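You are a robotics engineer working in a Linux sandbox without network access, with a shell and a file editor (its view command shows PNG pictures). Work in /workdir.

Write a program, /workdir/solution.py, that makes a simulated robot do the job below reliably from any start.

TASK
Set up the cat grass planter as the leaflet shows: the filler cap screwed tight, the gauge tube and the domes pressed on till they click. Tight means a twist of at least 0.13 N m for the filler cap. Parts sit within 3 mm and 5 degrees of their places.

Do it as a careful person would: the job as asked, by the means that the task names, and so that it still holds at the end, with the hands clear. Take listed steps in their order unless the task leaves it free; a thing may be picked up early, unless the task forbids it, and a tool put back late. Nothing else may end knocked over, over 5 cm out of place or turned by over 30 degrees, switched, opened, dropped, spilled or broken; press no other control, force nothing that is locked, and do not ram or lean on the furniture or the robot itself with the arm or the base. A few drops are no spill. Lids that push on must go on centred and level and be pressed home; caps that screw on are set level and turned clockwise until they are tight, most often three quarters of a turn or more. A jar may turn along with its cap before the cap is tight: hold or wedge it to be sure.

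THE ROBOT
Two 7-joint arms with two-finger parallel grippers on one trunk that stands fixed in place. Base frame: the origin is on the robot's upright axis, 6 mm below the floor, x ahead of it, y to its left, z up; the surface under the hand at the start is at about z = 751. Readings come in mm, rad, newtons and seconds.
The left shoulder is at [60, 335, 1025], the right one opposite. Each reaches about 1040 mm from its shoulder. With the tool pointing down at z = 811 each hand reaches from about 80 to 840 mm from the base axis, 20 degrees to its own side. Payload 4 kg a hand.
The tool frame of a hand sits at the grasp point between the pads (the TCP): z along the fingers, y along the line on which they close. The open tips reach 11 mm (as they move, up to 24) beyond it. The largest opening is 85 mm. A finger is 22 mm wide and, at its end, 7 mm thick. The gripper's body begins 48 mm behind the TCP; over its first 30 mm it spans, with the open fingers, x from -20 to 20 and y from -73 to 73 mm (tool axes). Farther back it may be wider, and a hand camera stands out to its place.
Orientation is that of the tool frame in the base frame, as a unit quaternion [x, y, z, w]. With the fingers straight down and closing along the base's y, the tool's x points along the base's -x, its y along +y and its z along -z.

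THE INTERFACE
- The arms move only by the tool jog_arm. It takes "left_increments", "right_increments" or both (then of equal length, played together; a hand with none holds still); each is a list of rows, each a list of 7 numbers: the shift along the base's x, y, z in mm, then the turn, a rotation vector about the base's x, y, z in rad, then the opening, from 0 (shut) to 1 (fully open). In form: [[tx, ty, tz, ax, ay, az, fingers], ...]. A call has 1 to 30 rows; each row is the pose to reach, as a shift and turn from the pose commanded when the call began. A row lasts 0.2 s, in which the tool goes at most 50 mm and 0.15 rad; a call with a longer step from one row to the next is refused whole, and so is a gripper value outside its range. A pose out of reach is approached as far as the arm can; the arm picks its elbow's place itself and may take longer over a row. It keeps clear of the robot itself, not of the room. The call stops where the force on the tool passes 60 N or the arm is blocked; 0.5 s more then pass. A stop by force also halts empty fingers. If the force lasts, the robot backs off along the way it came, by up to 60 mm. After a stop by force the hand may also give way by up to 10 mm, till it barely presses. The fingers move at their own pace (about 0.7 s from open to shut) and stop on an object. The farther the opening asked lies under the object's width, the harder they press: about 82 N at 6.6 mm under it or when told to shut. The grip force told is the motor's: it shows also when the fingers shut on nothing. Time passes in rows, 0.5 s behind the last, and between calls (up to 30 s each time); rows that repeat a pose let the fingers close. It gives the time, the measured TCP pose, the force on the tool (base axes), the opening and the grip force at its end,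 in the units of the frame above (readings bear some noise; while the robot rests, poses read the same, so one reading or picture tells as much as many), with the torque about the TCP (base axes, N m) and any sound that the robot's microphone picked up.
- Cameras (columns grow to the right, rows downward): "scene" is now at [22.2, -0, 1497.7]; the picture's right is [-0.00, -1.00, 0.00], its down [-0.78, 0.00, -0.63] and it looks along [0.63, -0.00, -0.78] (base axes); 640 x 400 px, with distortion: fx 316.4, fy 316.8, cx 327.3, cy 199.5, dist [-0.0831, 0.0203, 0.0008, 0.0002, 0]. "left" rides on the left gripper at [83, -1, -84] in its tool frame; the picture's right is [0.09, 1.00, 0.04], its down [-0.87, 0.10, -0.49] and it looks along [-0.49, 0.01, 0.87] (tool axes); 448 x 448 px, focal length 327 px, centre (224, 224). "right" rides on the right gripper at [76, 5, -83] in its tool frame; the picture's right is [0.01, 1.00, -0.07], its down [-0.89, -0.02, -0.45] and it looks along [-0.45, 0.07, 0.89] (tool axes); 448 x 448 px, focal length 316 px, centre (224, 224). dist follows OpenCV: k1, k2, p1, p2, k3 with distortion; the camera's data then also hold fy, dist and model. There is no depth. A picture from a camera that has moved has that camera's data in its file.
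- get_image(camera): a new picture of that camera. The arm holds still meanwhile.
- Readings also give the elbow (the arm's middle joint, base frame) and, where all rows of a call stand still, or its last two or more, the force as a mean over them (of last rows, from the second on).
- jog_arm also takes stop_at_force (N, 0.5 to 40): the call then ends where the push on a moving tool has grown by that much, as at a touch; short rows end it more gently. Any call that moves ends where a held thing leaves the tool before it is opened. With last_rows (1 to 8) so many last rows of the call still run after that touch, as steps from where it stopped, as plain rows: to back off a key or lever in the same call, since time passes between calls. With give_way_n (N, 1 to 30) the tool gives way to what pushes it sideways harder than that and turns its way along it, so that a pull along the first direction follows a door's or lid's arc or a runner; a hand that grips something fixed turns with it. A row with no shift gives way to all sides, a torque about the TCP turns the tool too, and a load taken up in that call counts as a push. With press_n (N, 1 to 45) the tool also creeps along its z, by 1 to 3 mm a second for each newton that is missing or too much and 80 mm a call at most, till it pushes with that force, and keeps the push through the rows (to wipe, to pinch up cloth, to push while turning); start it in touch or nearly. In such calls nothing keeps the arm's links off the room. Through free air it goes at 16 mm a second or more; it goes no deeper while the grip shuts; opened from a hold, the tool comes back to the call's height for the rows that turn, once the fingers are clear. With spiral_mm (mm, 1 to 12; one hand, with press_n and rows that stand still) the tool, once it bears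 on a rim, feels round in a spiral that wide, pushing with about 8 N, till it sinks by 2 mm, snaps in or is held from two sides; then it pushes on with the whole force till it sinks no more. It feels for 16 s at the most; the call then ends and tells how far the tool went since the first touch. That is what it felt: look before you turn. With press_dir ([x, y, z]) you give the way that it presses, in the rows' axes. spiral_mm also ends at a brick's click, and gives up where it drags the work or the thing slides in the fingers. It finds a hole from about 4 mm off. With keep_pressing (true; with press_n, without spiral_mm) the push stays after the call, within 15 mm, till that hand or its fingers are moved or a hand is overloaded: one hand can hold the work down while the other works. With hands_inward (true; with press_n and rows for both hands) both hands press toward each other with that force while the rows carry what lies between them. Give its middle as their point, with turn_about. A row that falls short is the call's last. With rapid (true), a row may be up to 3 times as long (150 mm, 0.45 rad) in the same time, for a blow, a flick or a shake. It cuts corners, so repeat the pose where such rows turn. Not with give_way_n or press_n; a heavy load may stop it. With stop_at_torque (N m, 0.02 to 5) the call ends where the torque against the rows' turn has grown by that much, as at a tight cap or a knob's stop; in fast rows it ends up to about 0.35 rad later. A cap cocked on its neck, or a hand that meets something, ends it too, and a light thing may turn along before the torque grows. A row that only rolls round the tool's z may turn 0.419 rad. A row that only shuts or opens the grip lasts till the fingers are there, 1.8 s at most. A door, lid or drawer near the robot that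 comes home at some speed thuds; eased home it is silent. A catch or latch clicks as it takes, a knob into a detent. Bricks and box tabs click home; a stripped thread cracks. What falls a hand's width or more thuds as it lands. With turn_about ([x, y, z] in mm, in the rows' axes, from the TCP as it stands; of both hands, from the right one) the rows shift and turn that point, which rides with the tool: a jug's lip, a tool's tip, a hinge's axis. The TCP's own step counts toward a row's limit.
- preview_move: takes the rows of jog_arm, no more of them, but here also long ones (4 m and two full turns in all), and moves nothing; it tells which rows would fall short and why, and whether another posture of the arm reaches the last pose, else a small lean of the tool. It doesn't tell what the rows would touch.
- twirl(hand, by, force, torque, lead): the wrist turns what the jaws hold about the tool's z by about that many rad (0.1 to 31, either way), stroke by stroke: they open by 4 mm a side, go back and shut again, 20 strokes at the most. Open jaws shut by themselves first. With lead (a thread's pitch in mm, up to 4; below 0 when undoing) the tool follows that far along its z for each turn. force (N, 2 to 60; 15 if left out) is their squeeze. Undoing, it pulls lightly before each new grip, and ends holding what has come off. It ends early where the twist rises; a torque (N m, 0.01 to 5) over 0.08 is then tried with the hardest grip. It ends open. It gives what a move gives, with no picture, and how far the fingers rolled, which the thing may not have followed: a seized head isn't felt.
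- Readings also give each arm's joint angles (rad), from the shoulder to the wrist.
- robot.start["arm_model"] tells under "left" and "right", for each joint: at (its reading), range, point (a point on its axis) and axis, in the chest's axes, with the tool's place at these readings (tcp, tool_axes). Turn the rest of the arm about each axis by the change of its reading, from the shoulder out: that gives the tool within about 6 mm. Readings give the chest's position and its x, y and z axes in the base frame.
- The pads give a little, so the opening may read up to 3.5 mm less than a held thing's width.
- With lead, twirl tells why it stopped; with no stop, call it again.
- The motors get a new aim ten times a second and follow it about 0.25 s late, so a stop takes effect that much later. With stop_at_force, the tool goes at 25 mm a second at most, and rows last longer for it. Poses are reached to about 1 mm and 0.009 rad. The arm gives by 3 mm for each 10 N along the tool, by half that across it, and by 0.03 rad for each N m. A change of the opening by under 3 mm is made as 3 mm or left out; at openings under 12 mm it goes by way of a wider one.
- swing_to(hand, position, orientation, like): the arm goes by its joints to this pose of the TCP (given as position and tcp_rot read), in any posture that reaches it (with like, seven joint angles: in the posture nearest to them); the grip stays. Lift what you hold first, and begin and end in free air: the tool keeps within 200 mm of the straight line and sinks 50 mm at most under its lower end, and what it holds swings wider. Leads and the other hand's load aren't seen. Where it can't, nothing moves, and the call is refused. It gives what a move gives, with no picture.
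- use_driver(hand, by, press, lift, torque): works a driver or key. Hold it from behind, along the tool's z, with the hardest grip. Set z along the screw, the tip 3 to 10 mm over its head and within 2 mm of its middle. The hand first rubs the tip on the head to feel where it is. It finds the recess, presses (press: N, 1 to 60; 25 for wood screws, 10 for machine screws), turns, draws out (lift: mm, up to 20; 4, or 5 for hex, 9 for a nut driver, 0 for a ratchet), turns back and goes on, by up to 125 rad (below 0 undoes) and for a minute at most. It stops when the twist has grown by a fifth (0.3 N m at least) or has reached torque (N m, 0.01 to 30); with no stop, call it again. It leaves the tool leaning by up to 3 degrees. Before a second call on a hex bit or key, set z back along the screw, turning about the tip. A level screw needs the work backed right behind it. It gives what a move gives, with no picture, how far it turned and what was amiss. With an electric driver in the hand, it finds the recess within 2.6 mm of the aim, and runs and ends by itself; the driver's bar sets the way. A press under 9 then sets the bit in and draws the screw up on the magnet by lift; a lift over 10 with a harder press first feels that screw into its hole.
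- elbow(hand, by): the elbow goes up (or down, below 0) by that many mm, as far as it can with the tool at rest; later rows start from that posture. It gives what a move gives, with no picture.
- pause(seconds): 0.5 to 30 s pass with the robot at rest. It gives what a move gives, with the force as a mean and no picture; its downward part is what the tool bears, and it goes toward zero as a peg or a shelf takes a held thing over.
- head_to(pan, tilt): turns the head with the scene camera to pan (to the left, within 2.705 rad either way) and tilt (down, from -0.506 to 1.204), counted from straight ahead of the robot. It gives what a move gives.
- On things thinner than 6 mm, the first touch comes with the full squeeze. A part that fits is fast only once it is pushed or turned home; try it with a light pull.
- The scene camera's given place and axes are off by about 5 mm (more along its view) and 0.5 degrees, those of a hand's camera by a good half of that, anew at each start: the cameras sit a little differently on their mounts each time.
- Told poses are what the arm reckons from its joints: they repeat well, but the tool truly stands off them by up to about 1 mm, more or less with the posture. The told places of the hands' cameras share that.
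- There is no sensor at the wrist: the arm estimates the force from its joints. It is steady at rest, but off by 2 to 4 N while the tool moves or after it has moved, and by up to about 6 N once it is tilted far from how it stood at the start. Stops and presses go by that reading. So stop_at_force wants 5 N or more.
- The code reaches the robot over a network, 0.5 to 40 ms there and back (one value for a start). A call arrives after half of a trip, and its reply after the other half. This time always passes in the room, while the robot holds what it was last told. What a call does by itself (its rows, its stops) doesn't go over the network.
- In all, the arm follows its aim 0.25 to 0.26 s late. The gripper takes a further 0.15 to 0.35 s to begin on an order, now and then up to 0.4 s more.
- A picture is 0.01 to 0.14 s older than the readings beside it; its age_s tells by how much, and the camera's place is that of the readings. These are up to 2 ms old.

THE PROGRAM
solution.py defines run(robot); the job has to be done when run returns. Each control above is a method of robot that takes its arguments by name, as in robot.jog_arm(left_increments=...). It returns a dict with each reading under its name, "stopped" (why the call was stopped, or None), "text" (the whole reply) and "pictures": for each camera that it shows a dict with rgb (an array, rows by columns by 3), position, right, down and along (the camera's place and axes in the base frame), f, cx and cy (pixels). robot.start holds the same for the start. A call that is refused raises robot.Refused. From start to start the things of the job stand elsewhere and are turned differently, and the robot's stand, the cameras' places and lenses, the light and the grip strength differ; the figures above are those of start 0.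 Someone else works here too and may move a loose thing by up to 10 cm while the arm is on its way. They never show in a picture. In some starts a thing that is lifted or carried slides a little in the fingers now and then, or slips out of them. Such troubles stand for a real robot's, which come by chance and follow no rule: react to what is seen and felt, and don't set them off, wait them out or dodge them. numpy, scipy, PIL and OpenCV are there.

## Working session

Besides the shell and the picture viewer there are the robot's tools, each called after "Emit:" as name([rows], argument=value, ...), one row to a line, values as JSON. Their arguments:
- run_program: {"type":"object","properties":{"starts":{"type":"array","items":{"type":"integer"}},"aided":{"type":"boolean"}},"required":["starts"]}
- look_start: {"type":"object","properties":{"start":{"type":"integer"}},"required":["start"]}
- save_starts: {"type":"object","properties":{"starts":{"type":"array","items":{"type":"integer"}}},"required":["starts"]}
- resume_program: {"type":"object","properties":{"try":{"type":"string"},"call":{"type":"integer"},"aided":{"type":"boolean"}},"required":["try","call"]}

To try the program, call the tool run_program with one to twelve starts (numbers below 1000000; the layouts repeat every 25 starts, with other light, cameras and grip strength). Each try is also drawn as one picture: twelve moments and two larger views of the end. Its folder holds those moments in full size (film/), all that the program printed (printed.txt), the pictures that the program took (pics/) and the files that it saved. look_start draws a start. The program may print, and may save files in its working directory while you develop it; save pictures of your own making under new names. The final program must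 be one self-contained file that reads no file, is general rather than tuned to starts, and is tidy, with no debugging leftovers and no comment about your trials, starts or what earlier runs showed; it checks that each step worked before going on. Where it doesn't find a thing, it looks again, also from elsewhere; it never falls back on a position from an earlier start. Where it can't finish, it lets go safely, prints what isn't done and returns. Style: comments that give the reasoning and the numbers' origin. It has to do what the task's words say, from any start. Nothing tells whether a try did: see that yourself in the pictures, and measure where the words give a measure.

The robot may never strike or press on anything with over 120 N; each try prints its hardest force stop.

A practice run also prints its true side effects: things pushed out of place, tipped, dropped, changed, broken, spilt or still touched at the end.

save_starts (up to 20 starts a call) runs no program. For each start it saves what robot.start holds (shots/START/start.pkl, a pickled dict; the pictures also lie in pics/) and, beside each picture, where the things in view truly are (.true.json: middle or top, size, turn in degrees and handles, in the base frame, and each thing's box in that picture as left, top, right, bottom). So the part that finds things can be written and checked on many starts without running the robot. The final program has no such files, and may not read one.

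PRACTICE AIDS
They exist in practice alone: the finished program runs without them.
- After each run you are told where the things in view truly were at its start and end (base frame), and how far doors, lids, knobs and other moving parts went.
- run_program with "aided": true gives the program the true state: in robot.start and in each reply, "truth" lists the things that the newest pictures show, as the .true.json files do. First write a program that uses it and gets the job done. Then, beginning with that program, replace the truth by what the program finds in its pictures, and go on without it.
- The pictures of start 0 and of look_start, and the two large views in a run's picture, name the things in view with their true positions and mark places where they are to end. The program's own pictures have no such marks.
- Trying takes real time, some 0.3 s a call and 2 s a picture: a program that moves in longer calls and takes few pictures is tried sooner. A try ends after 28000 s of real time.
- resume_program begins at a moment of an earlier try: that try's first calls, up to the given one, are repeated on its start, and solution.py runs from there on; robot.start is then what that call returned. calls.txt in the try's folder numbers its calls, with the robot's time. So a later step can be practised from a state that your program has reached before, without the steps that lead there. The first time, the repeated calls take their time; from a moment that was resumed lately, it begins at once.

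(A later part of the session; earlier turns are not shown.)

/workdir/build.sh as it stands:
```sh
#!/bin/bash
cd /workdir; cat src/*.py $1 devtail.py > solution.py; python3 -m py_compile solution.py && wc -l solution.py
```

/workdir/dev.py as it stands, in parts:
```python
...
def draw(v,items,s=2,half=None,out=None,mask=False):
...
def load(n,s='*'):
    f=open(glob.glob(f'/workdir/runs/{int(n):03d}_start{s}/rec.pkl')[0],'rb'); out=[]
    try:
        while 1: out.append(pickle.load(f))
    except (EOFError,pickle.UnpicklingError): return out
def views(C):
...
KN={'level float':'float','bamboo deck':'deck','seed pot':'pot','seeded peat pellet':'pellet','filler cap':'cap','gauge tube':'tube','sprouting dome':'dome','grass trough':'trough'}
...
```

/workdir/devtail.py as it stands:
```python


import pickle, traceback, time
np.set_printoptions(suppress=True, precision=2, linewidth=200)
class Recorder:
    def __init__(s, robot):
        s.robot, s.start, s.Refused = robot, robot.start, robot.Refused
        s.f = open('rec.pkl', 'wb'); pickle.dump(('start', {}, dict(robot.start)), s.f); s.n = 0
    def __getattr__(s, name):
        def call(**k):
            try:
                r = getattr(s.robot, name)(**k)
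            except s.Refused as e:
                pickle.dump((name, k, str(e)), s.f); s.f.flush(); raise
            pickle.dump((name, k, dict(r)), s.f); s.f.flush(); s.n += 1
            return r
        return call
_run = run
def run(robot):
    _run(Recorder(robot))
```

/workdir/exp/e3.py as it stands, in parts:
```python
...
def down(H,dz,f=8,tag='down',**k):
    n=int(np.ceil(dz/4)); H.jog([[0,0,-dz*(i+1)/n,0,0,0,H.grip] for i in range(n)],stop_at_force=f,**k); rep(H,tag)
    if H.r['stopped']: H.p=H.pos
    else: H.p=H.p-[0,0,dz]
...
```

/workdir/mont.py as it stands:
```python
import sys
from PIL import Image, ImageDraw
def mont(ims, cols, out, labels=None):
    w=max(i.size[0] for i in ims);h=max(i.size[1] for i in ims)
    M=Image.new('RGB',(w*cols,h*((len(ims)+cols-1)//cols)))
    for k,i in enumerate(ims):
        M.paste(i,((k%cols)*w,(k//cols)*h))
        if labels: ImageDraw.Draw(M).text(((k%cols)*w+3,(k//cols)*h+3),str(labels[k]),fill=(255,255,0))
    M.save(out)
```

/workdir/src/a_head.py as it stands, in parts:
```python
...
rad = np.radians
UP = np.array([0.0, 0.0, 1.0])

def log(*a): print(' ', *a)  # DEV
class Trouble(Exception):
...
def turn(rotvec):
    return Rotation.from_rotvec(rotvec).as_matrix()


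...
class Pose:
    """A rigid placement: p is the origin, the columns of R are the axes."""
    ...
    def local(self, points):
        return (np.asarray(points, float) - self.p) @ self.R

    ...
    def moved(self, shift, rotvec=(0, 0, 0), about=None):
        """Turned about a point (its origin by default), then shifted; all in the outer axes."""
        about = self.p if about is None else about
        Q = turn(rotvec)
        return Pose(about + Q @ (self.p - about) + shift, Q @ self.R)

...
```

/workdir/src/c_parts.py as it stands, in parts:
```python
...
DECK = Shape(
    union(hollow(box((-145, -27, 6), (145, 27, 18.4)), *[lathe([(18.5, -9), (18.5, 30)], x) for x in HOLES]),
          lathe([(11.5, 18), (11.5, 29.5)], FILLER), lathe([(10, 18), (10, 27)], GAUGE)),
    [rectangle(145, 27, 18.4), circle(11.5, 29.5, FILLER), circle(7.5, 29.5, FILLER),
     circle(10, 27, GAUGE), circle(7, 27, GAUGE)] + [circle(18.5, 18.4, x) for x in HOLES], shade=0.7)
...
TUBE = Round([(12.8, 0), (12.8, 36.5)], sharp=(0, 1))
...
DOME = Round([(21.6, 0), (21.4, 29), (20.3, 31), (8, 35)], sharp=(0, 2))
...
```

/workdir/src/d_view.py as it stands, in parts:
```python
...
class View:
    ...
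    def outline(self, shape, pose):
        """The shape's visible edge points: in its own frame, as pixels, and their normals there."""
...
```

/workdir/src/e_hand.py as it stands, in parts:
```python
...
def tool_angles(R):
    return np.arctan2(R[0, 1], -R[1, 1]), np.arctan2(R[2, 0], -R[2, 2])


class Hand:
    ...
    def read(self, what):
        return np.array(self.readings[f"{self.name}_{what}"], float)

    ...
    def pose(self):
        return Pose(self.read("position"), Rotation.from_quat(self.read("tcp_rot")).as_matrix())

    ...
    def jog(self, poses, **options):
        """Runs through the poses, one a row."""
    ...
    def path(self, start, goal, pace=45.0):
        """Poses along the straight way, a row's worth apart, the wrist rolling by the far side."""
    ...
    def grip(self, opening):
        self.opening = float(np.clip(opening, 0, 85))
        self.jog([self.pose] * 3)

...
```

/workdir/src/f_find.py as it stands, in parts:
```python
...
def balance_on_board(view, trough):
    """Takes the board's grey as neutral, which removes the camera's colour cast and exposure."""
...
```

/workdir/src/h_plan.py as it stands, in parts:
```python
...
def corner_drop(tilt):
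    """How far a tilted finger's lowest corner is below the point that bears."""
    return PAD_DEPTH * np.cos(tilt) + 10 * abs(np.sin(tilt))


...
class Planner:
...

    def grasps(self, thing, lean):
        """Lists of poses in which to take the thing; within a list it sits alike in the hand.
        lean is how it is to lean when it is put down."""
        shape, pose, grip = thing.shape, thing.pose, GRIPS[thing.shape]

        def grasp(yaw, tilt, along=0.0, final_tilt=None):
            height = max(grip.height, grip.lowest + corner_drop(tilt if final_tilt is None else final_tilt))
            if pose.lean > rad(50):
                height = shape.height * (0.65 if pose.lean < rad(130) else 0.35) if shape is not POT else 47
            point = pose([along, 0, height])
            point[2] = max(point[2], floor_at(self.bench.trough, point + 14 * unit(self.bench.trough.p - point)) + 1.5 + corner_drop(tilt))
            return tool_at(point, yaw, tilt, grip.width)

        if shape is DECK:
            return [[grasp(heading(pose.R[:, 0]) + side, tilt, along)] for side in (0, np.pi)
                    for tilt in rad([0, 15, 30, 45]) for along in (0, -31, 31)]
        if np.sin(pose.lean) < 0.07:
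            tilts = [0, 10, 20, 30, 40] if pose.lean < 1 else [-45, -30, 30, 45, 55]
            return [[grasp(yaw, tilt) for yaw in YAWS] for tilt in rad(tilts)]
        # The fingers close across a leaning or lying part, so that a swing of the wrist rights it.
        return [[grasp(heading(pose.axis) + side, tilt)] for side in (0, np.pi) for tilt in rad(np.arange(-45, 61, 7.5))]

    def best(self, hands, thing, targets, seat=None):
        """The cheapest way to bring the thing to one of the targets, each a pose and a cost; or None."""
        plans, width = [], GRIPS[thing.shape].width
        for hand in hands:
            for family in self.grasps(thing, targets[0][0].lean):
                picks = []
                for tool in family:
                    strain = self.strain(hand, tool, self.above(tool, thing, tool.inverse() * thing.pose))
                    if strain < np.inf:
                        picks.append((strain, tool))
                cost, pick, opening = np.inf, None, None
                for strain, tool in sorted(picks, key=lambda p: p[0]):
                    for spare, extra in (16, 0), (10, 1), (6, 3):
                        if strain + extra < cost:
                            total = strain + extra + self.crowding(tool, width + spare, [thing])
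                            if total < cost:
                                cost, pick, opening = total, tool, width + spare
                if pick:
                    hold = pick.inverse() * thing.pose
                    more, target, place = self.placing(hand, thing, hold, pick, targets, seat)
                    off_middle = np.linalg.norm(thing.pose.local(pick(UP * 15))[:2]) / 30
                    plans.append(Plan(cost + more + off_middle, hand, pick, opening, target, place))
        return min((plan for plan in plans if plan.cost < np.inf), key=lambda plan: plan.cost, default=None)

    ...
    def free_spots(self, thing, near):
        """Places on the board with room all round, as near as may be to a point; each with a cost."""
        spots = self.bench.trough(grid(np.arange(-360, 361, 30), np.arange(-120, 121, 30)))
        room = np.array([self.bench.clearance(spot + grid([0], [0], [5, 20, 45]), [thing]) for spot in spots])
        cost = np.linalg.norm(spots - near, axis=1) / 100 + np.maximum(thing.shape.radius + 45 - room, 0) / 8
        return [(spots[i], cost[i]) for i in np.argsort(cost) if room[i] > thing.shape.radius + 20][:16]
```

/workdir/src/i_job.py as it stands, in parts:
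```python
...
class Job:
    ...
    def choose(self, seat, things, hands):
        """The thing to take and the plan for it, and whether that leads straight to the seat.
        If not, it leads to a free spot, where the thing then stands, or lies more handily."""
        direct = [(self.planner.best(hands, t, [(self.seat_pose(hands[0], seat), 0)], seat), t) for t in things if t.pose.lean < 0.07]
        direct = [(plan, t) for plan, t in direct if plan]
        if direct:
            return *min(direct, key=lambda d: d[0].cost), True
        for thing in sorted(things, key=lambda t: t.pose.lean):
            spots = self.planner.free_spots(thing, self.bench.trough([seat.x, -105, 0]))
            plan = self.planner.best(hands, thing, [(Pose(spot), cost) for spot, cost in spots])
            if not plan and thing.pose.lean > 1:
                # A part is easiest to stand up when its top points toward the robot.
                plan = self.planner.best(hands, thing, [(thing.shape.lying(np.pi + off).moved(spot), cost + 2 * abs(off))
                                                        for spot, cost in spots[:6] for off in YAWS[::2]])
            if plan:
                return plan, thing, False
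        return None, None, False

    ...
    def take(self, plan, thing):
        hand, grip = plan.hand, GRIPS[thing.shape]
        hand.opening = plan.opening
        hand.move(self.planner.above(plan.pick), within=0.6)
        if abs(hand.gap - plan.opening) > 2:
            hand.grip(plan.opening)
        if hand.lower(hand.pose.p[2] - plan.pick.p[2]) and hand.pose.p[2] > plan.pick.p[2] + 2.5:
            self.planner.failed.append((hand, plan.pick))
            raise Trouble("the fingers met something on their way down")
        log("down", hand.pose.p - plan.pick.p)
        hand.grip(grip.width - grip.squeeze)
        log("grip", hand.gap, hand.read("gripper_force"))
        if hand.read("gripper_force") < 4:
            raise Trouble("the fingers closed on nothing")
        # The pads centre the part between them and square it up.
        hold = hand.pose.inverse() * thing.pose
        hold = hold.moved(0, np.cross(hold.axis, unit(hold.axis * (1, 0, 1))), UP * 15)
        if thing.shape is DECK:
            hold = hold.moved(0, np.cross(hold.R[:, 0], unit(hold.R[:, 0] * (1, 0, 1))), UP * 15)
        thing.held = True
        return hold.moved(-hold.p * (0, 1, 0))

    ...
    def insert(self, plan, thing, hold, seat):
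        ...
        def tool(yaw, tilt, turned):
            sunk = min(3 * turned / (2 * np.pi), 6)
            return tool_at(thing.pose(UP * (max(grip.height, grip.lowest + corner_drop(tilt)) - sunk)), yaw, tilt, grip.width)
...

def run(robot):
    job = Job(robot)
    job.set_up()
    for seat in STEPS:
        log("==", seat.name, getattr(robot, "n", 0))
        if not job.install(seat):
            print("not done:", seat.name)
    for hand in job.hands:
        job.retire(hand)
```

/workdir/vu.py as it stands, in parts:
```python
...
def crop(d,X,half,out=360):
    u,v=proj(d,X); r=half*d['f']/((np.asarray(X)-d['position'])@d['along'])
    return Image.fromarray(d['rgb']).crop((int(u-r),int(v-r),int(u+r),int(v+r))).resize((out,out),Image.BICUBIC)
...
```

```bash
cd /workdir && python3 - <<'E'
import re
p='src/h_plan.py'; s=open(p).read()
s=s.replace('''    def grasps(self, thing, lean):
        """Lists of poses in which to take the thing; within a list it sits alike in the hand.
        lean is how it is to lean when it is put down."""''','''    def grasps(self, thing):
        """Lists of poses in which to take the thing; within a list it sits alike in the hand."""''')
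s=s.replace("self.grasps(thing, targets[0][0].lean)","self.grasps(thing)")
s=s.replace('''def grasp(yaw, tilt, along=0.0, final_tilt=None):
            height = max(grip.height, grip.lowest + corner_drop(tilt if final_tilt is None else final_tilt))''','''def grasp(yaw, tilt, along=0.0):
            height = max(grip.height, grip.lowest + corner_drop(tilt))''')
open(p,'w').write(s)
p='src/i_job.py'; s=open(p).read()
s=s.replace('''            spots = self.planner.free_spots(thing, self.bench.trough([seat.x, -105, 0]))
''','''            if thing.shape is DECK:
                return self.planner.best(hands, thing, [(thing.pose.moved(0, UP * np.pi), 0)]), thing, False
            spots = self.planner.free_spots(thing, self.bench.trough([seat.x, -105, 0]))
''')
open(p,'w').write(s)
p='src/a_head.py'; s=open(p).read()
s=s.replace("def log(*a): print(' ', *a)  # DEV","def log(*a): print(' ', *a, file=LOGF, flush=True)  # DEV\nimport sys; LOGF = sys.stdout  # DEV")
open(p,'w').write(s)
p='devtail.py'; s=open(p).read()
s=s.replace('''def run(robot):
    _run(Recorder(robot))''','''def run(robot):
    global log
    rec = Recorder(robot); f = open('log.txt', 'w')
    def log(*a): print(f'[{rec.n}]', *a, file=f, flush=True)
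    _run(rec)''')
open(p,'w').write(s)
E
python3 t10.py 11; ./build.sh
```

```text
11 flo:r20/0.4 dec*:l0/1.3 dec:r45/1.4 cap:l20/0.4 tub*:r-38/6.6 tub:r10/0.3 pot:l20/0.9 pot:l30/0.8 pot:l30/0.9 pel:r30/0.8 pel:r30/0.8 pel:r20/0.6 dom:l20/0.6 dom:l30/0.8 dom:l30/0.9 3
1336 solution.py
```

Emit:
run_program(starts=[12], aided=true)

```text
start 12: the program ran to its end; ended at 620 s after 338 calls; force stops 0; side effects: none; picture: runs/015_start12/film.png
truly, at the start (base frame, mm): level float middle [587.0, -55.0, 791.0], turned -144.0 degrees; bamboo deck middle [559.0, 234.0, 766.0], turned -67.0 degrees; seed pot middle [514.0, 599.0, 780.0], turned -122.0 degrees; seeded peat pellet middle [708.0, 66.0, 784.0], turned 31.0 degrees; seed pot middle [627.0, 673.0, 780.0], turned -44.0 degrees; seeded peat pellet middle [767.0, -60.0, 784.0], turned 103.0 degrees; seed pot middle [545.0, 478.0, 780.0], turned -67.0 degrees; seeded peat pellet middle [739.0, -90.0, 784.0], turned 132.0 degrees; filler cap middle [563.0, 576.0, 760.0], turned 25.0 degrees; gauge tube middle [618.0, -31.0, 769.0], turned -42.0 degrees; sprouting dome middle [657.0, 550.0, 768.0], turned -143.0 degrees; sprouting dome middle [433.0, 649.0, 768.0], turned 147.0 degrees; sprouting dome middle [625.0, -90.0, 768.0], turned -124.0 degrees; grass trough middle [672.0, 290.0, 782.0], turned -76.0 degrees; planter work board middle [672.0, 290.0, 753.0], turned -76.0 degrees
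truly, at the end (base frame, mm): level float middle [696.0, 183.0, 799.0], turned -129.0 degrees; bamboo deck middle [670.0, 294.0, 821.0], turned -77.0 degrees; seed pot middle [655.0, 353.0, 814.0], turned -166.0 degrees; seeded peat pellet middle [656.0, 353.0, 822.0], turned 77.0 degrees; seed pot middle [670.0, 293.0, 814.0], turned -97.0 degrees; seeded peat pellet middle [671.0, 293.0, 822.0], turned 81.0 degrees; seed pot middle [684.0, 232.0, 814.0], turned -102.0 degrees; seeded peat pellet middle [684.0, 232.0, 822.0], turned 142.0 degrees; filler cap middle [644.0, 407.0, 834.0], turned 71.0 degrees; gauge tube middle [697.0, 183.0, 843.0], turned -19.0 degrees; sprouting dome middle [655.0, 353.0, 855.0], turned -160.0 degrees; sprouting dome middle [684.0, 232.0, 855.0], turned 73.0 degrees; sprouting dome middle [670.0, 293.0, 855.0], turned -124.0 degrees; grass trough middle [671.0, 294.0, 782.0], turned -77.0 degrees
```

```bash
cd /workdir && cat runs/015_start12/log.txt; cat runs/015_start12/printed.txt; ls runs/015_start12
```

```text
[3] trough [670.22 294.46 747.41] 0.7364219644019461
[13] calibrated left [-0.7  -0.18  1.51] [-0.01 -0.2  -0.01] [671.66 290.75 748.87] [0.88 0.98 0.8  0.86 0.74 0.81 0.89 0.91 0.87 0.69]
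[26] calibrated right [ 0.17 -0.36 -2.98] [-0.17  0.18  0.25] [672.44 289.51 748.74] [0.75 0.61 0.86 0.91 0.93 0.84 0.63 0.86 0.7  0.91]
[26] found deck [558.65 233.59 763.95] lean 0 q 0.95 hue 0
[26] found pot [512.42 600.38 778.55] lean 0 q 0.95 hue 58
[26] found pot [543.5  478.76 778.67] lean 0 q 0.94 hue 35
[26] found pot [626.63 674.52 778.44] lean 0 q 0.89 hue 126
[26] found cap [561.99 577.23 757.78] lean 0 q 0.96 hue 0
[26] found float [586.62 -56.01 788.72] lean 0 q 0.82 hue 0
[26] found pellet [767.45 -60.51 781.58] lean 0 q 0.91 hue 0
[26] found pellet [708.6   65.28 781.68] lean 0 q 0.91 hue 0
[26] found pellet [739.7  -91.63 781.63] lean 0 q 0.90 hue 0
[26] found tube [617.71 -32.7  766.94] lean 0 q 0.69 hue 0
[26] found dome [624.92 -90.81 766.23] lean 0 q 0.69 hue 0
[26] found dome [431.99 649.65 766.23] lean 0 q 0.68 hue 0
[26] found dome [655.75 551.38 766.27] lean 0 q 0.62 hue 0
[26] == float 26
[29] looked True [-0.6   1.69 -0.02]
[29] plan left 0.2 True [-30.  10.] 28.0 [-15.    10.05] at [586.02 -54.36 788.7 ] lean 0
[35] down [0.62 0.53 0.05]
[36] grip 11.8 17.5
[39] hold [0.36 0.11] -0.0 q 0.71
[39] hold [0.32 0.47] -0.2 q 0.71
[39] base [ 0.03 -0.9   0.04] -0.03 q 0.82
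[45]    reply: stopped in row 11 (left hand): the force on the tool changed by as much as was asked; the commanded pose now lies on the row's line, as far along as the tool got None
[45] inserted [-0.14 -0.55 -0.21] [-1.   1.4  0.1]
[48] checked [-0.61 -0.51 -0.01] q 0.72
[48] == deck 48
[50] looked True [-0.04  0.3   0.71]
[50] plan left 1.1 True [-66.97   0.  ] 70.0 [-75.86   0.  ] at [558.61 233.89 764.66] lean 0
[53] down [-0.41  0.11 -0.21]
[54] grip 54.0 20.9
[57] hold [ 0.13 -0.76] -0.2 q 0.82
[57] hold [ 0.25 -0.96] -0.1 q 0.82
[57] base [0. 0. 0.] 0.00 q 0.00
[63]    reply: stopped in row 11 (left hand): the force on the tool changed by as much as was asked; the commanded pose now lies on the row's line, as far along as the tool got None
[63] inserted [0.55 0.23 0.55] [-0.2 -0.6 -0.7]
[66] checked [-0.47  0.27  0.72] q 0.94
[66] == filler cap 66
[70] looked True [ 0.43 -0.32  0.05]
[70] plan left 0.5 True [-30.  10.] 47.5 [ 0. 10.] at [562.83 576.12 757.82] lean 0
[73] down [-0.22 -0.38  0.22]
[74] grip 31.4 19.8
[77] hold [-0.27 -0.13] 0.0 q 0.65
[77] hold [-0.03 -0.5 ] 0.2 q 0.69
[77] base [ 0.12 -0.38  0.14] 0.02 q 0.88
[83]    reply: stopped in row 6 (left hand): the force on the tool changed by as much as was asked; the commanded pose now lies on the row's line, as far along as the tool got None
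[83] inserted [0.05 0.31 0.13] [2.4 0.2 0.7]
[86] checked [0.35 0.29 0.11] q 0.93
[86] screw left [  0.    81.79 150.  ]
[92] stroke 150 0.05 [0.   0.16 0.03] [ 0.7 -0.6 -0.4] 31.8 20.0
[96] stroke 300 0.04 [-0.13  0.62  0.08] [2.6 0.8 2.2] 31.8 20.8
[100] stroke 450 -0.04 [ 0.11  0.11 -0.14] [ 0.4 -1.  -0.3] 31.8 20.1
[106] stroke 600 0.11 [-0.18  0.02 -0.05] [-0.2  1.4 -1.8] 31.8 20.6
[111]    reply: stopped in row 20 (left hand): the torque grew by the amount asked; the commanded pose is now the measured one None
[111] stroke 704 -0.12 [-0.12  0.11 -0.13] [-0.1  0.3  0.9] 31.8 20.8
[113] == gauge tube 113
[115] looked True [-0.19 -0.09 -0.02]
[115] plan left 0.2 True [-45.  10.] 41.7 [-15.    10.03] at [617.55 -31.35 766.92] lean 0
[118] down [ 0.92  0.38 -0.6 ]
[119] grip 25.9 20.0
[122] hold [-0.17  0.17] -0.1 q 0.36
[122] hold [-4.32  4.32] 2.5 q 0.61
[122] base [0.22 0.07 0.29] 0.18 q 0.96
[128]    reply: stopped in row 9 (left hand): the force on the tool changed by as much as was asked; the commanded pose now lies on the row's line, as far along as the tool got None
[128] inserted [0.14 0.05 0.82] [-1.   2.  -2.2]
[131] checked [ 0.48 -0.17 -0.04] q 0.65
[136]    reply: stopped in row 4 (left hand): the force on the tool changed by as much as was asked; the commanded pose now lies on the row's line, as far along as the tool got None
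[137]    reply: None snap
[137] pressed left 0 [ 0.78 -0.1   1.73] [-0.02  0.3  -0.47] [-5.1  3.6 43.2] snap
[139] == yellow pot 139
[141] looked True [-0.28 -0.48 -0.01]
[141] plan left 0.6 True [30.  0.] 59.7 [-30.     0.15] at [512.99 598.71 778.48] lean 0
[146] down [ 0.27  0.46 -0.29]
[147] grip 43.7 20.3
[150] hold [0.22 0.52] -0.1 q 0.75
[150] hold [-0.18  1.07] -0.2 q 0.75
[150] base [0.78 0.35 0.14] 0.21 q 0.86
[156]    reply: stopped in row 15 (left hand): the force on the tool changed by as much as was asked; the commanded pose now lies on the row's line, as far along as the tool got None
[156] inserted [ 0.88  0.54 -0.72] [ 2.9  0.  -0.9]
[159] checked [-0.41  0.01 -0.09] q 0.83
[159] == green pot 159
[161] looked True [-0.22 -0.57  0.03]
[161] plan left 0.3 True [30. 10.] 59.7 [-30.     9.91] at [626.79 673.14 778.27] lean 0
[163] down [-0.48 -0.08  0.02]
[164] grip 43.7 20.2
[167] hold [-0.39  0.25] -0.1 q 0.67
[167] hold [-0.59  0.53] -0.2 q 0.67
[167] base [1.01 0.1  0.01] 0.21 q 0.88
[173]    reply: stopped in row 15 (left hand): the force on the tool changed by as much as was asked; the commanded pose now lies on the row's line, as far along as the tool got None
[173] inserted [ 0.53 -0.63 -0.51] [0.9 1.  0.1]
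[176] checked [ 0.46 -0.04 -0.2 ] q 0.89
[176] == orange pot 176
[178] looked True [ 0.14  0.27 -0.01]
[178] plan left 0.5 True [15.  0.] 59.7 [-30.     0.13] at [544.07 477.6  778.37] lean 0
[180] down [ 0.09  0.06 -0.48]
[181] grip 43.7 20.1
[184] hold [-0.55  0.24] -0.1 q 0.67
[184] hold [-0.84  0.58] -0.2 q 0.68
[184] base [ 0.81 -0.14  0.1 ] 0.16 q 0.91
[190]    reply: stopped in row 15 (left hand): the force on the tool changed by as much as was asked; the commanded pose now lies on the row's line, as far along as the tool got None
[190] inserted [ 0.7   0.38 -0.74] [-0.3 -1.  -0.8]
[193] checked [-0.05 -0.16 -0.09] q 0.81
[193] == pellet in the yellow pot 193
[195] looked True [-0.22 -0.74  0.07]
[195] plan left 0.3 True [-30.  10.] 43.0 [0.   9.96] at [707.74  66.37 781.83] lean 0
[198] down [ 0.64 -0.17 -0.16]
[199] grip 27.4 10.7
[202] hold [-0.1  -0.08] 0.1 q 0.75
[202] hold [-1.12  0.7 ] 1.0 q 0.76
[202] base [ 1.03  0.18 -0.  ] 0.10 q 0.68
[208]    reply: stopped in row 19 (left hand): the force on the tool changed by as much as was asked; the commanded pose now lies on the row's line, as far along as the tool got None
[208] inserted [ 1.04 -0.19  0.36] [-0.6 -0.7  1. ]
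[211] checked [0.48 0.96 0.08] q 0.56
[211] == pellet in the green pot 211
[214] looked True [-0.02 -0.28  0.05]
[214] plan right 1.9 True [60. 40.] 43.0 [30.   40.05] at [766.85 -59.68 781.66] lean 0
[220] down [-0.26 -0.8   0.26]
[221] grip 26.3 7.1
[224] hold [ 0.06 -0.16] 0.0 q 0.96
[224] hold [ 1.43 -1.88] 0.3 q 0.96
[224] base [2.19 0.33 0.05] 0.02 q 0.87
[230]    reply: stopped in row 19 (right hand): the force on the tool changed by as much as was asked; the commanded pose now lies on the row's line, as far along as the tool got None
[230] inserted [0.43 0.8  0.75] [ 0.4 -0.5 -0.4]
[233] checked [-0.27 -0.44  0.04] q 0.96
[233] == pellet in the orange pot 233
[236] looked True [0.26 0.51 0.04]
[236] plan left 1.2 True [-60.  30.] 43.0 [-60.    29.97] at [739.21 -89.96 781.74] lean 0
[238] down [ 0.05 -0.4  -0.24]
[239] grip 26.3 8.6
[242] hold [-0.29 -0.14] 0.0 q 0.74
[242] hold [ 2.4  -2.57] -1.8 q 0.52
[242] base [ 0.98  0.28 -0.03] 0.02 q 0.95
[244]    reply: stopped in row 18 (left hand): the force on the tool changed by as much as was asked; the commanded pose now lies on the row's line, as far along as the tool got None
[244] inserted [ 0.71 -0.73  0.69] [-1.5  2.2  0.4]
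[247] checked [-0.57 -0.73  0.06] q 0.92
[247] == dome on the yellow pot 247
[249] looked True [-0.39  1.02  0.02]
[249] plan left 0.2 True [15. 10.] 59.8 [ 0.   10.01] at [655.8  550.26 766.39] lean 0
[255] down [ 0.26  0.18 -0.43]
[256] grip 44.4 20.0
[259] hold [ 0.92 -0.13] 0.0 q 0.30
[259] hold [ 2.71 -2.77] -1.3 q 0.63
[259] base [ 1.01 -0.15 -0.06] 0.09 q 0.71
[265]    reply: stopped in row 7 (left hand): the force on the tool changed by as much as was asked; the commanded pose now lies on the row's line, as far along as the tool got None
[265] inserted [0.8  0.03 3.43] [ 1.6 -1.2  0.8]
[266] spiral [ 0.6  -1.27  3.13]
[270] checked [-1.43 -0.11  0.06] q 0.69
[277]    reply: stopped in row 5 (left hand): the force on the tool changed by as much as was asked; the commanded pose now lies on the row's line, as far along as the tool got None
[278]    reply: None snap
[278] pressed left 0 [ 1.68 -0.47  0.83] [ 1.18  0.03 -0.97] [-6.9 -1.5 45.2] snap
[280] == dome on the green pot 280
[282] looked True [ 0.27  1.1  -0.03]
[282] plan left 0.3 True [-30.  10.] 59.8 [-30.    10.01] at [624.28 -89.33 766.26] lean 0
[286] down [-0.    0.29  0.2 ]
[287] grip 44.0 20.6
[290] hold [ 0.63 -0.07] 0.1 q 0.24
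[290] hold [ 4.07 -4.46] -4.1 q 0.53
[290] base [0.02 0.6  0.05] -0.05 q 0.85
[292]    reply: stopped in row 7 (left hand): the force on the tool changed by as much as was asked; the commanded pose now lies on the row's line, as far along as the tool got None
[292] inserted [1.5  0.15 6.05] [-0.3 -1.6  1.8]
[293] spiral [ 1.2  -0.25  4.85]
[297] checked [ 0.23  0.   -0.04] q 0.66
[302]    reply: stopped in row 5 (left hand): the force on the tool changed by as much as was asked; the commanded pose now lies on the row's line, as far along as the tool got None
[303]    reply: None snap
[303] pressed left 0 [0.57 0.98 0.74] [-0.13  1.18 -0.76] [-5.9  1.3 44.7] snap
[305] == dome on the orange pot 305
[307] looked True [ 0.94 -1.2  -0.02]
[307] plan left 0.5 True [45.  0.] 59.8 [-30.    -0.02] at [432.29 648.36 766.24] lean 0
[313] down [-0.39 -0.56  0.07]
[314] grip 43.7 20.8
[317] hold [-0.22 -0.14] -0.0 q 0.29
[317] hold [ 1.57 -3.29] -1.1 q 0.58
[317] base [-0.91  1.58 -0.  ] -0.17 q 0.71
[323]    reply: stopped in row 7 (left hand): the force on the tool changed by as much as was asked; the commanded pose now lies on the row's line, as far along as the tool got None
[323] inserted [-0.07 -0.18  3.28] [0.1 2.6 1.9]
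[324] spiral [-0.17 -0.78  3.18]
[328] checked [-1.22  0.66  0.06] q 0.53
[334]    reply: stopped in row 5 (left hand): the force on the tool changed by as much as was asked; the commanded pose now lies on the row's line, as far along as the tool got None
[335]    reply: None snap
[335] pressed left 0 [ 0.87 -0.21  0.53] [-0.03 -0.01 -0.87] [-6.3  1.2 44.4] snap
calls.txt
film
film.png
log.txt
pics
printed.txt
rec.pkl
solution.py
```

View /workdir/runs/015_start12/film.png

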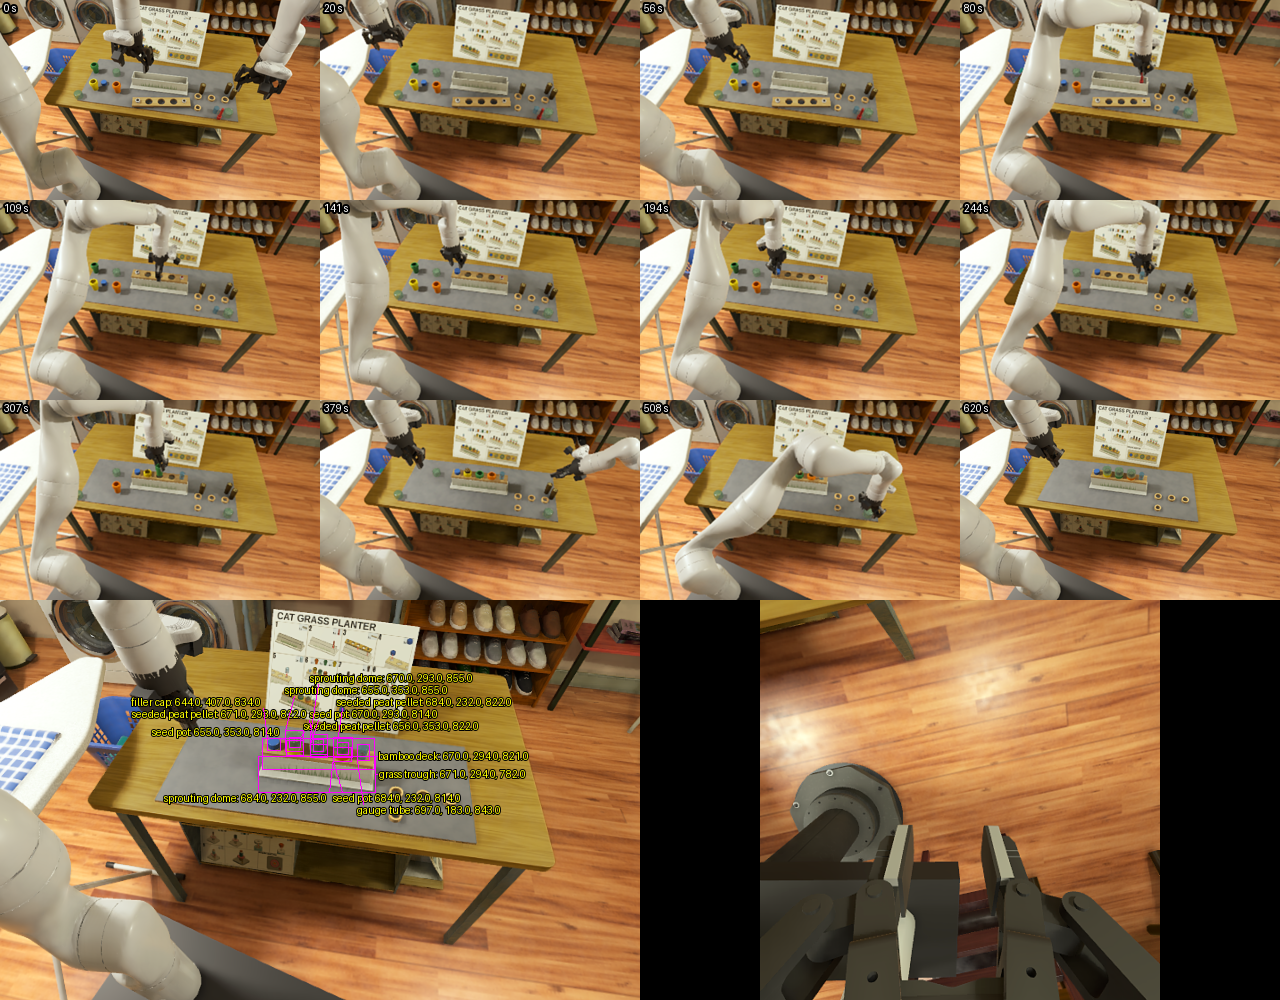

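```bash
cd /workdir && cat > hist.py <<'E'
# changes of true poses over a run
import sys
from dev import *
C=load(sys.argv[1],sys.argv[2]); last={}
want=sys.argv[3:] 
for i,(n,k,r) in enumerate(C):
    if isinstance(r,str): continue
    for t in r.get('truth') or []:
        if t['name'] not in KN: continue
        kind=KN[t['name']]
        if want and kind not in want: continue
        key=(kind,tuple(t['centre']),t['yaw'],t['tilt'])
        if key not in last: last[key]=1; print(i,n,*key,{a:b for a,b in t.items() if a not in('name','centre','yaw','tilt','size','box','foot_top_z')} or '')
E
python3 hist.py 15 12 trough cap tube deck; python3 - <<'E'
import sys; sys.path.insert(0,'/workdir')
from dev import *
C=load(15,12)
print(C[111][2]['text']); print(C[111][2].keys()); print([ (i,n) for i,(n,k,r) in enumerate(C) if r.get('truth')][:20]); print(C[2][2]['truth'][0])
E
du -sh runs/015_start12
```

```text
0 start deck (559.0, 234.0, 766.0) -67.0 0 
0 start cap (563.0, 576.0, 760.0) 25.0 0 
0 start tube (618.0, -31.0, 769.0) -42.0 0 
0 start trough (672.0, 290.0, 782.0) -76.0 0 
55 jog_arm deck (559.0, 234.0, 873.0) -67.0 0 
56 jog_arm deck (672.0, 290.0, 873.0) -76.0 1 
58 jog_arm deck (672.0, 291.0, 855.0) -76.0 1 
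59 jog_arm deck (673.0, 290.0, 855.0) -76.0 1 
61 jog_arm deck (672.0, 290.0, 855.0) -76.0 0 
63 jog_arm deck (673.0, 291.0, 821.0) -76.0 0 
64 jog_arm deck (672.0, 291.0, 821.0) -76.0 0 
74 jog_arm cap (563.0, 576.0, 760.0) 24.0 0 
75 jog_arm cap (562.0, 576.0, 868.0) 24.0 0 
76 jog_arm cap (643.0, 404.0, 868.0) 54.0 0 
78 jog_arm cap (644.0, 404.0, 854.0) 54.0 0 
81 jog_arm cap (643.0, 404.0, 855.0) 54.0 0 
82 jog_arm cap (643.0, 405.0, 853.0) 54.0 0 
83 jog_arm cap (644.0, 404.0, 840.0) 54.0 0 
84 jog_arm cap (644.0, 404.0, 840.0) 55.0 0 
91 jog_arm cap (643.0, 404.0, 840.0) 55.0 0 
92 jog_arm cap (643.0, 404.0, 839.0) -95.0 0 
96 jog_arm deck (672.0, 290.0, 821.0) -76.0 0 
96 jog_arm cap (643.0, 404.0, 837.0) 115.0 0 
100 jog_arm cap (643.0, 405.0, 836.0) -35.0 0 
100 jog_arm trough (672.0, 291.0, 782.0) -76.0 0 
106 jog_arm cap (644.0, 404.0, 835.0) 175.0 0 
110 jog_arm cap (643.0, 404.0, 835.0) 176.0 0 
111 jog_arm cap (643.0, 405.0, 834.0) 72.0 0 
119 jog_arm tube (618.0, -32.0, 769.0) -42.0 0 
120 jog_arm tube (618.0, -31.0, 882.0) -42.0 0 
121 jog_arm tube (699.0, 181.0, 881.0) -11.0 1 
123 jog_arm tube (703.0, 180.0, 871.0) -12.0 3 
124 jog_arm tube (703.0, 180.0, 873.0) -12.0 3 
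125 jog_arm tube (703.0, 180.0, 872.0) -11.0 2 
127 jog_arm tube (703.0, 179.0, 871.0) -12.0 2 
128 jog_arm tube (703.0, 180.0, 850.0) -12.0 3 
129 jog_arm tube (701.0, 180.0, 845.0) -18.0 0 
136 jog_arm cap (643.0, 404.0, 834.0) 72.0 0 
136 jog_arm tube (701.0, 181.0, 845.0) -18.0 0 
137 jog_arm cap (644.0, 404.0, 834.0) 72.0 0 
137 jog_arm tube (701.0, 181.0, 843.0) -18.0 0 
138 jog_arm cap (644.0, 405.0, 834.0) 72.0 0 
173 jog_arm tube (701.0, 180.0, 843.0) -18.0 0 
266 jog_arm deck (671.0, 291.0, 821.0) -76.0 0 
266 jog_arm cap (642.0, 405.0, 834.0) 72.0 0 
266 jog_arm tube (699.0, 181.0, 843.0) -18.0 0 
266 jog_arm trough (670.0, 292.0, 782.0) -76.0 0 
278 jog_arm trough (671.0, 292.0, 782.0) -76.0 0 
293 jog_arm deck (670.0, 294.0, 821.0) -77.0 0 
293 jog_arm cap (643.0, 408.0, 834.0) 71.0 0 
293 jog_arm tube (696.0, 183.0, 843.0) -19.0 0 
293 jog_arm trough (669.0, 294.0, 782.0) -77.0 0 
303 jog_arm cap (644.0, 408.0, 834.0) 71.0 0 
324 jog_arm cap (644.0, 407.0, 834.0) 71.0 0 
324 jog_arm trough (670.0, 294.0, 782.0) -77.0 0 
335 jog_arm tube (697.0, 183.0, 843.0) -19.0 0 
335 jog_arm trough (671.0, 294.0, 782.0) -77.0 0 
clock: 217.0
left_position: [643.2, 404.4, 852.4]
left_tcp_rot: [0.982, -0.188, 0.001, 0.0]
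left_contact_force: [-0.1, 0.3, 0.9]
left_torque: [-0.12, 0.11, -0.13]
left_finger_gap: 31.8
left_gripper_force: 20.8
left_joint angles: [-0.274, 0.852, -0.29, 1.222, 0.244, 1.1, 0.346]
left_elbow: [362.1, 420.9, 1303.1]
right_position: [400.2, -430.1, 1080.0]
right_tcp_rot: [0.995, -0.002, 0.101, 0.001]
right_contact_force: [0.3, -1.0, -0.6]
right_torque: [0.07, 0.01, -0.01]
right_finger_gap: 85.1
right_gripper_force: 0.1
right_joint angles: [-0.316, -0.031, 0.03, 1.801, -0.07, 1.182, 0.363]
right_elbow: [46.0, -330.7, 1444.9]
left joints allow a turn about the tool's z of: [3.142, -4.014]
chest position: [0.1, -0.1, 1024.7]
chest axes: [[1.0, 0.0, 0.0], [0.0, 1.0, 0.0], [0.0, 0.0, 1.0]]
head pan, tilt: [0.408, 0.923]
stopped in row 20 (left hand): the torque grew by the amount asked; the commanded pose is now the measured one
dict_keys(['stopped', 'text', 'clock', 'left_position', 'left_tcp_rot', 'left_contact_force', 'left_torque', 'left_finger_gap', 'left_gripper_force', 'left_joint angles', 'left_elbow', 'right_position', 'right_tcp_rot', 'right_contact_force', 'right_torque', 'right_finger_gap', 'right_gripper_force', 'right_joint angles', 'right_elbow', "left joints allow a turn about the tool's z of", 'chest position', 'chest axes', 'head pan, tilt', 'stopped in row 20 (left hand)', 'truth', 'pictures'])
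[(0, 'start'), (1, 'swing_to'), (2, 'swing_to'), (3, 'get_image'), (4, 'jog_arm'), (5, 'get_image'), (6, 'jog_arm'), (7, 'get_image'), (8, 'jog_arm'), (9, 'get_image'), (10, 'jog_arm'), (11, 'get_image'), (12, 'jog_arm'), (13, 'get_image'), (14, 'swing_to'), (15, 'jog_arm'), (16, 'get_image'), (17, 'jog_arm'), (18, 'get_image'), (19, 'jog_arm')]
{'name': 'level float', 'centre': [587.0, -55.0, 791.0], 'size': [20.0, 20.0, 80.0], 'yaw': -144.0, 'tilt': 0, 'foot_top_z': [751.0, 831.0]}
56M	runs/015_start12
```

```bash
cd /workdir && cat >> dev.py <<'E'
import re
def runviews(n,s):
    """calibrated, balanced views of a run, by call number"""
    d=glob.glob(f'/workdir/runs/{int(n):03d}_start{s}')[0]; M={}
    for l in open(d+'/log.txt'):
        if 'calibrated' in l:
            a=[np.array(x.split(),float) for x in re.findall(r'\[([^\]]*)\]',l)[1:4]]; M[l.split()[2]]=Pose(a[0],turn(rad(a[1]))); tp=a[2]
    C=load(n,s); V=views(C); t=[t for v in V for t in v.truth or [] if t['name']=='grass trough']
    T=Pose(tp,turn(UP*rad(t[0]['yaw'] if t else -90)))
    for v in V:
        if v.cam!='scene': v.camera=v.told*M[v.cam]; balance_on_board(v,T)
    return {v.call:v for v in V},T,C
def true_pose(v,kind,near):
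    t=min([t for t in v.truth if KN.get(t['name'])==kind],key=lambda t:np.linalg.norm(np.subtract(t['centre'],near)))
    return Pose(np.array(t['centre'])-UP*t['size'][2]/2,turn(UP*rad(t['yaw']))),t
E
cat > t12.py <<'E'
from dev import *
V,T,C=runviews(15,12)
ims=[]
for c,k,sh in (122,'tube',TUBE),(259,'dome',DOME),(290,'dome',DOME):
    v=V[c]; p,t=true_pose(v,k,v.tool.p); print(t,v.tool.local(p.p))
    _,uv,_=v.outline(sh,p); c=(uv.min(0)+uv.max(0))/2
    ims.append(Image.fromarray(v.orig).crop((int(c[0]-90),int(c[1]-90),int(c[0]+90),int(c[1]+90))).resize((540,540),Image.BICUBIC))
    ims.append(draw(v,[(sh,p)],3,90,mask=True))
mont(ims[0::2]+ims[1::2],3,'pics/a.png')
E
python3 t12.py
```

```text
{'name': 'gauge tube', 'centre': [699.0, 181.0, 881.0], 'size': [26.0, 26.0, 37.0], 'yaw': -11.0, 'tilt': 1, 'foot_top_z': [863.0, 900.0]} [-4.04 -0.23 40.73]
{'name': 'sprouting dome', 'centre': [656.0, 350.0, 899.0], 'size': [44.0, 44.0, 35.0], 'yaw': -158.0, 'tilt': 0, 'foot_top_z': [882.0, 917.0]} [-2.98  0.44 34.6 ]
{'name': 'sprouting dome', 'centre': [671.0, 291.0, 911.0], 'size': [44.0, 44.0, 35.0], 'yaw': -125.0, 'tilt': 0, 'foot_top_z': [894.0, 929.0]} [-2.66  0.24 34.86]
```

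View /workdir/pics/a.png

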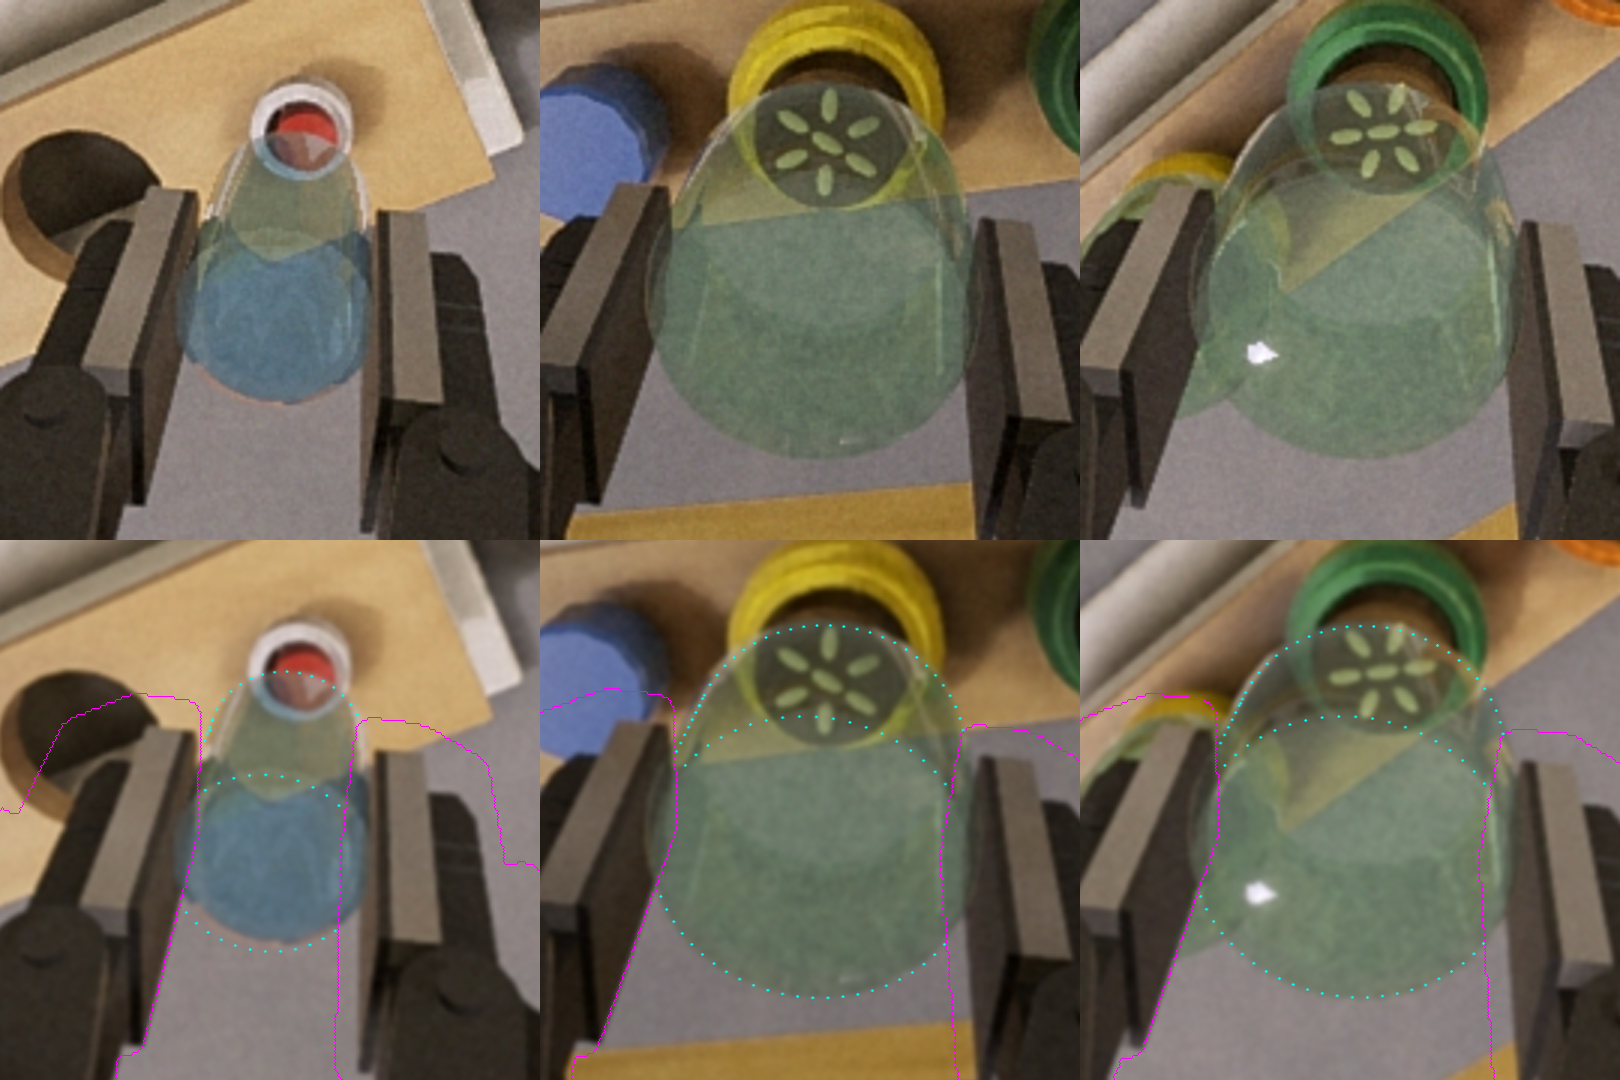

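```bash
cd /workdir && cat > exp/c1.py <<'E'


def run(robot):
    job = Job(robot); hand = job.hands[0]; hand.opening = 31.5 - 3.8
    def show(tag):
        t = {t['name']: t for t in hand.readings['truth']}
        print(tag, f"{np.degrees(tool_angles(hand.pose.R)[0]):.1f}", hand.read('torque')[2], hand.read('contact_force'), hand.gap, hand.read('gripper_force'), t['filler cap']['yaw'], t['grass trough']['yaw'], t['grass trough']['centre'][:2])
    show('start')
    for k in range(14):
        hand.jog([hand.pose.moved(0, -UP * 0.025)] * 4); show(k)
E
./build.sh exp/c1.py; sed -n 110,113p runs/015_start12/calls.txt | cut -c1-150
```

```text
1346 solution.py
110 209.0 s jog_arm
111 217.0 s jog_arm
112 218.5 s jog_arm
113 219.6 s jog_arm
```

Emit:
resume_program(try="015_start12", call=111, aided=true)

```text
start 12: the program ran to its end; ended at 235 s after 14 calls; force stops 0; side effects: kit planter cap is still touched; picture: runs/016_start12/film.png
truly, at the start (base frame, mm): level float middle [587.0, -55.0, 791.0], turned -144.0 degrees; bamboo deck middle [559.0, 234.0, 766.0], turned -67.0 degrees; seed pot middle [514.0, 599.0, 780.0], turned -122.0 degrees; seeded peat pellet middle [708.0, 66.0, 784.0], turned 31.0 degrees; seed pot middle [627.0, 673.0, 780.0], turned -44.0 degrees; seeded peat pellet middle [767.0, -60.0, 784.0], turned 103.0 degrees; seed pot middle [545.0, 478.0, 780.0], turned -67.0 degrees; seeded peat pellet middle [739.0, -90.0, 784.0], turned 132.0 degrees; filler cap middle [563.0, 576.0, 760.0], turned 25.0 degrees; gauge tube middle [618.0, -31.0, 769.0], turned -42.0 degrees; sprouting dome middle [657.0, 550.0, 768.0], turned -143.0 degrees; sprouting dome middle [433.0, 649.0, 768.0], turned 147.0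 degrees; sprouting dome middle [625.0, -90.0, 768.0], turned -124.0 degrees; grass trough middle [672.0, 290.0, 782.0], turned -76.0 degrees; planter work board middle [672.0, 290.0, 753.0], turned -76.0 degrees
truly, at the end (base frame, mm): level float middle [694.0, 178.0, 799.0], turned -129.0 degrees; bamboo deck middle [668.0, 290.0, 821.0], turned -78.0 degrees; seed pot middle [514.0, 599.0, 780.0], turned -122.0 degrees; seeded peat pellet middle [708.0, 66.0, 784.0], turned 31.0 degrees; seed pot middle [627.0, 673.0, 780.0], turned -44.0 degrees; seeded peat pellet middle [767.0, -60.0, 784.0], turned 103.0 degrees; seed pot middle [545.0, 478.0, 780.0], turned -67.0 degrees; seeded peat pellet middle [739.0, -90.0, 784.0], turned 132.0 degrees; filler cap middle [643.0, 405.0, 834.0], turned 52.0 degrees; gauge tube middle [618.0, -31.0, 769.0], turned -42.0 degrees; sprouting dome middle [657.0, 550.0, 768.0], turned -143.0 degrees; sprouting dome middle [433.0, 649.0, 768.0], turned 147.0 degrees; sprouting dome middle [625.0, -90.0, 768.0], turned -124.0 degrees; grass trough middle [669.0, 290.0, 782.0], turned -77.0 degrees; planter work board middle [672.0, 290.0, 753.0], turned -76.0 degrees; planter leaflet middle [972.0, 355.0, 875.0], turned -81.0 degrees
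start -21.7 -0.13 [-0.1  0.3  0.9] 31.8 19.9 72.0 -76.0 [672.0, 291.0]
0 -22.8 0.06 [-0.2 -1.1  0.1] 31.8 20.3 71.0 -76.0 [672.0, 291.0]
1 -24.4 0.09 [-0.3  0.6 -1.4] 31.8 19.5 69.0 -76.0 [672.0, 291.0]
2 -25.7 0.12 [ 0.6 -0.2 -1. ] 31.8 20.2 68.0 -76.0 [672.0, 291.0]
3 -27.1 0.25 [-0.2 -1.1 -1.5] 31.8 20.5 66.0 -76.0 [672.0, 291.0]
4 -28.8 0.19 [-0.2  0.7 -1.5] 31.8 20.0 65.0 -76.0 [672.0, 291.0]
5 -30.3 0.08 [ 0.3  0.6 -0.2] 31.8 20.2 63.0 -76.0 [672.0, 291.0]
6 -31.5 0.2 [ 0.1 -0.9 -0.9] 31.8 19.9 62.0 -76.0 [672.0, 291.0]
7 -32.9 0.26 [-0.9 -0.6 -1. ] 31.8 19.9 61.0 -76.0 [672.0, 291.0]
8 -34.2 0.29 [-0.1 -0.6 -0.1] 31.8 20.6 59.0 -76.0 [672.0, 291.0]
9 -35.7 0.12 [ 0.8 -0.5 -0.8] 31.8 20.0 58.0 -76.0 [672.0, 291.0]
10 -37.2 0.18 [ 1.9 -0.6 -0.8] 31.8 20.0 56.0 -76.0 [672.0, 291.0]
11 -38.8 0.1 [ 1.8 -0.1 -0.2] 31.8 20.3 55.0 -76.0 [672.0, 291.0]
12 -39.7 0.3 [3.  0.7 0.5] 31.8 20.1 54.0 -76.0 [672.0, 291.0]
13 -41.2 0.27 [ 1.8 -0.2 -0.7] 31.8 20.1 52.0 -77.0 [669.0, 290.0]
```

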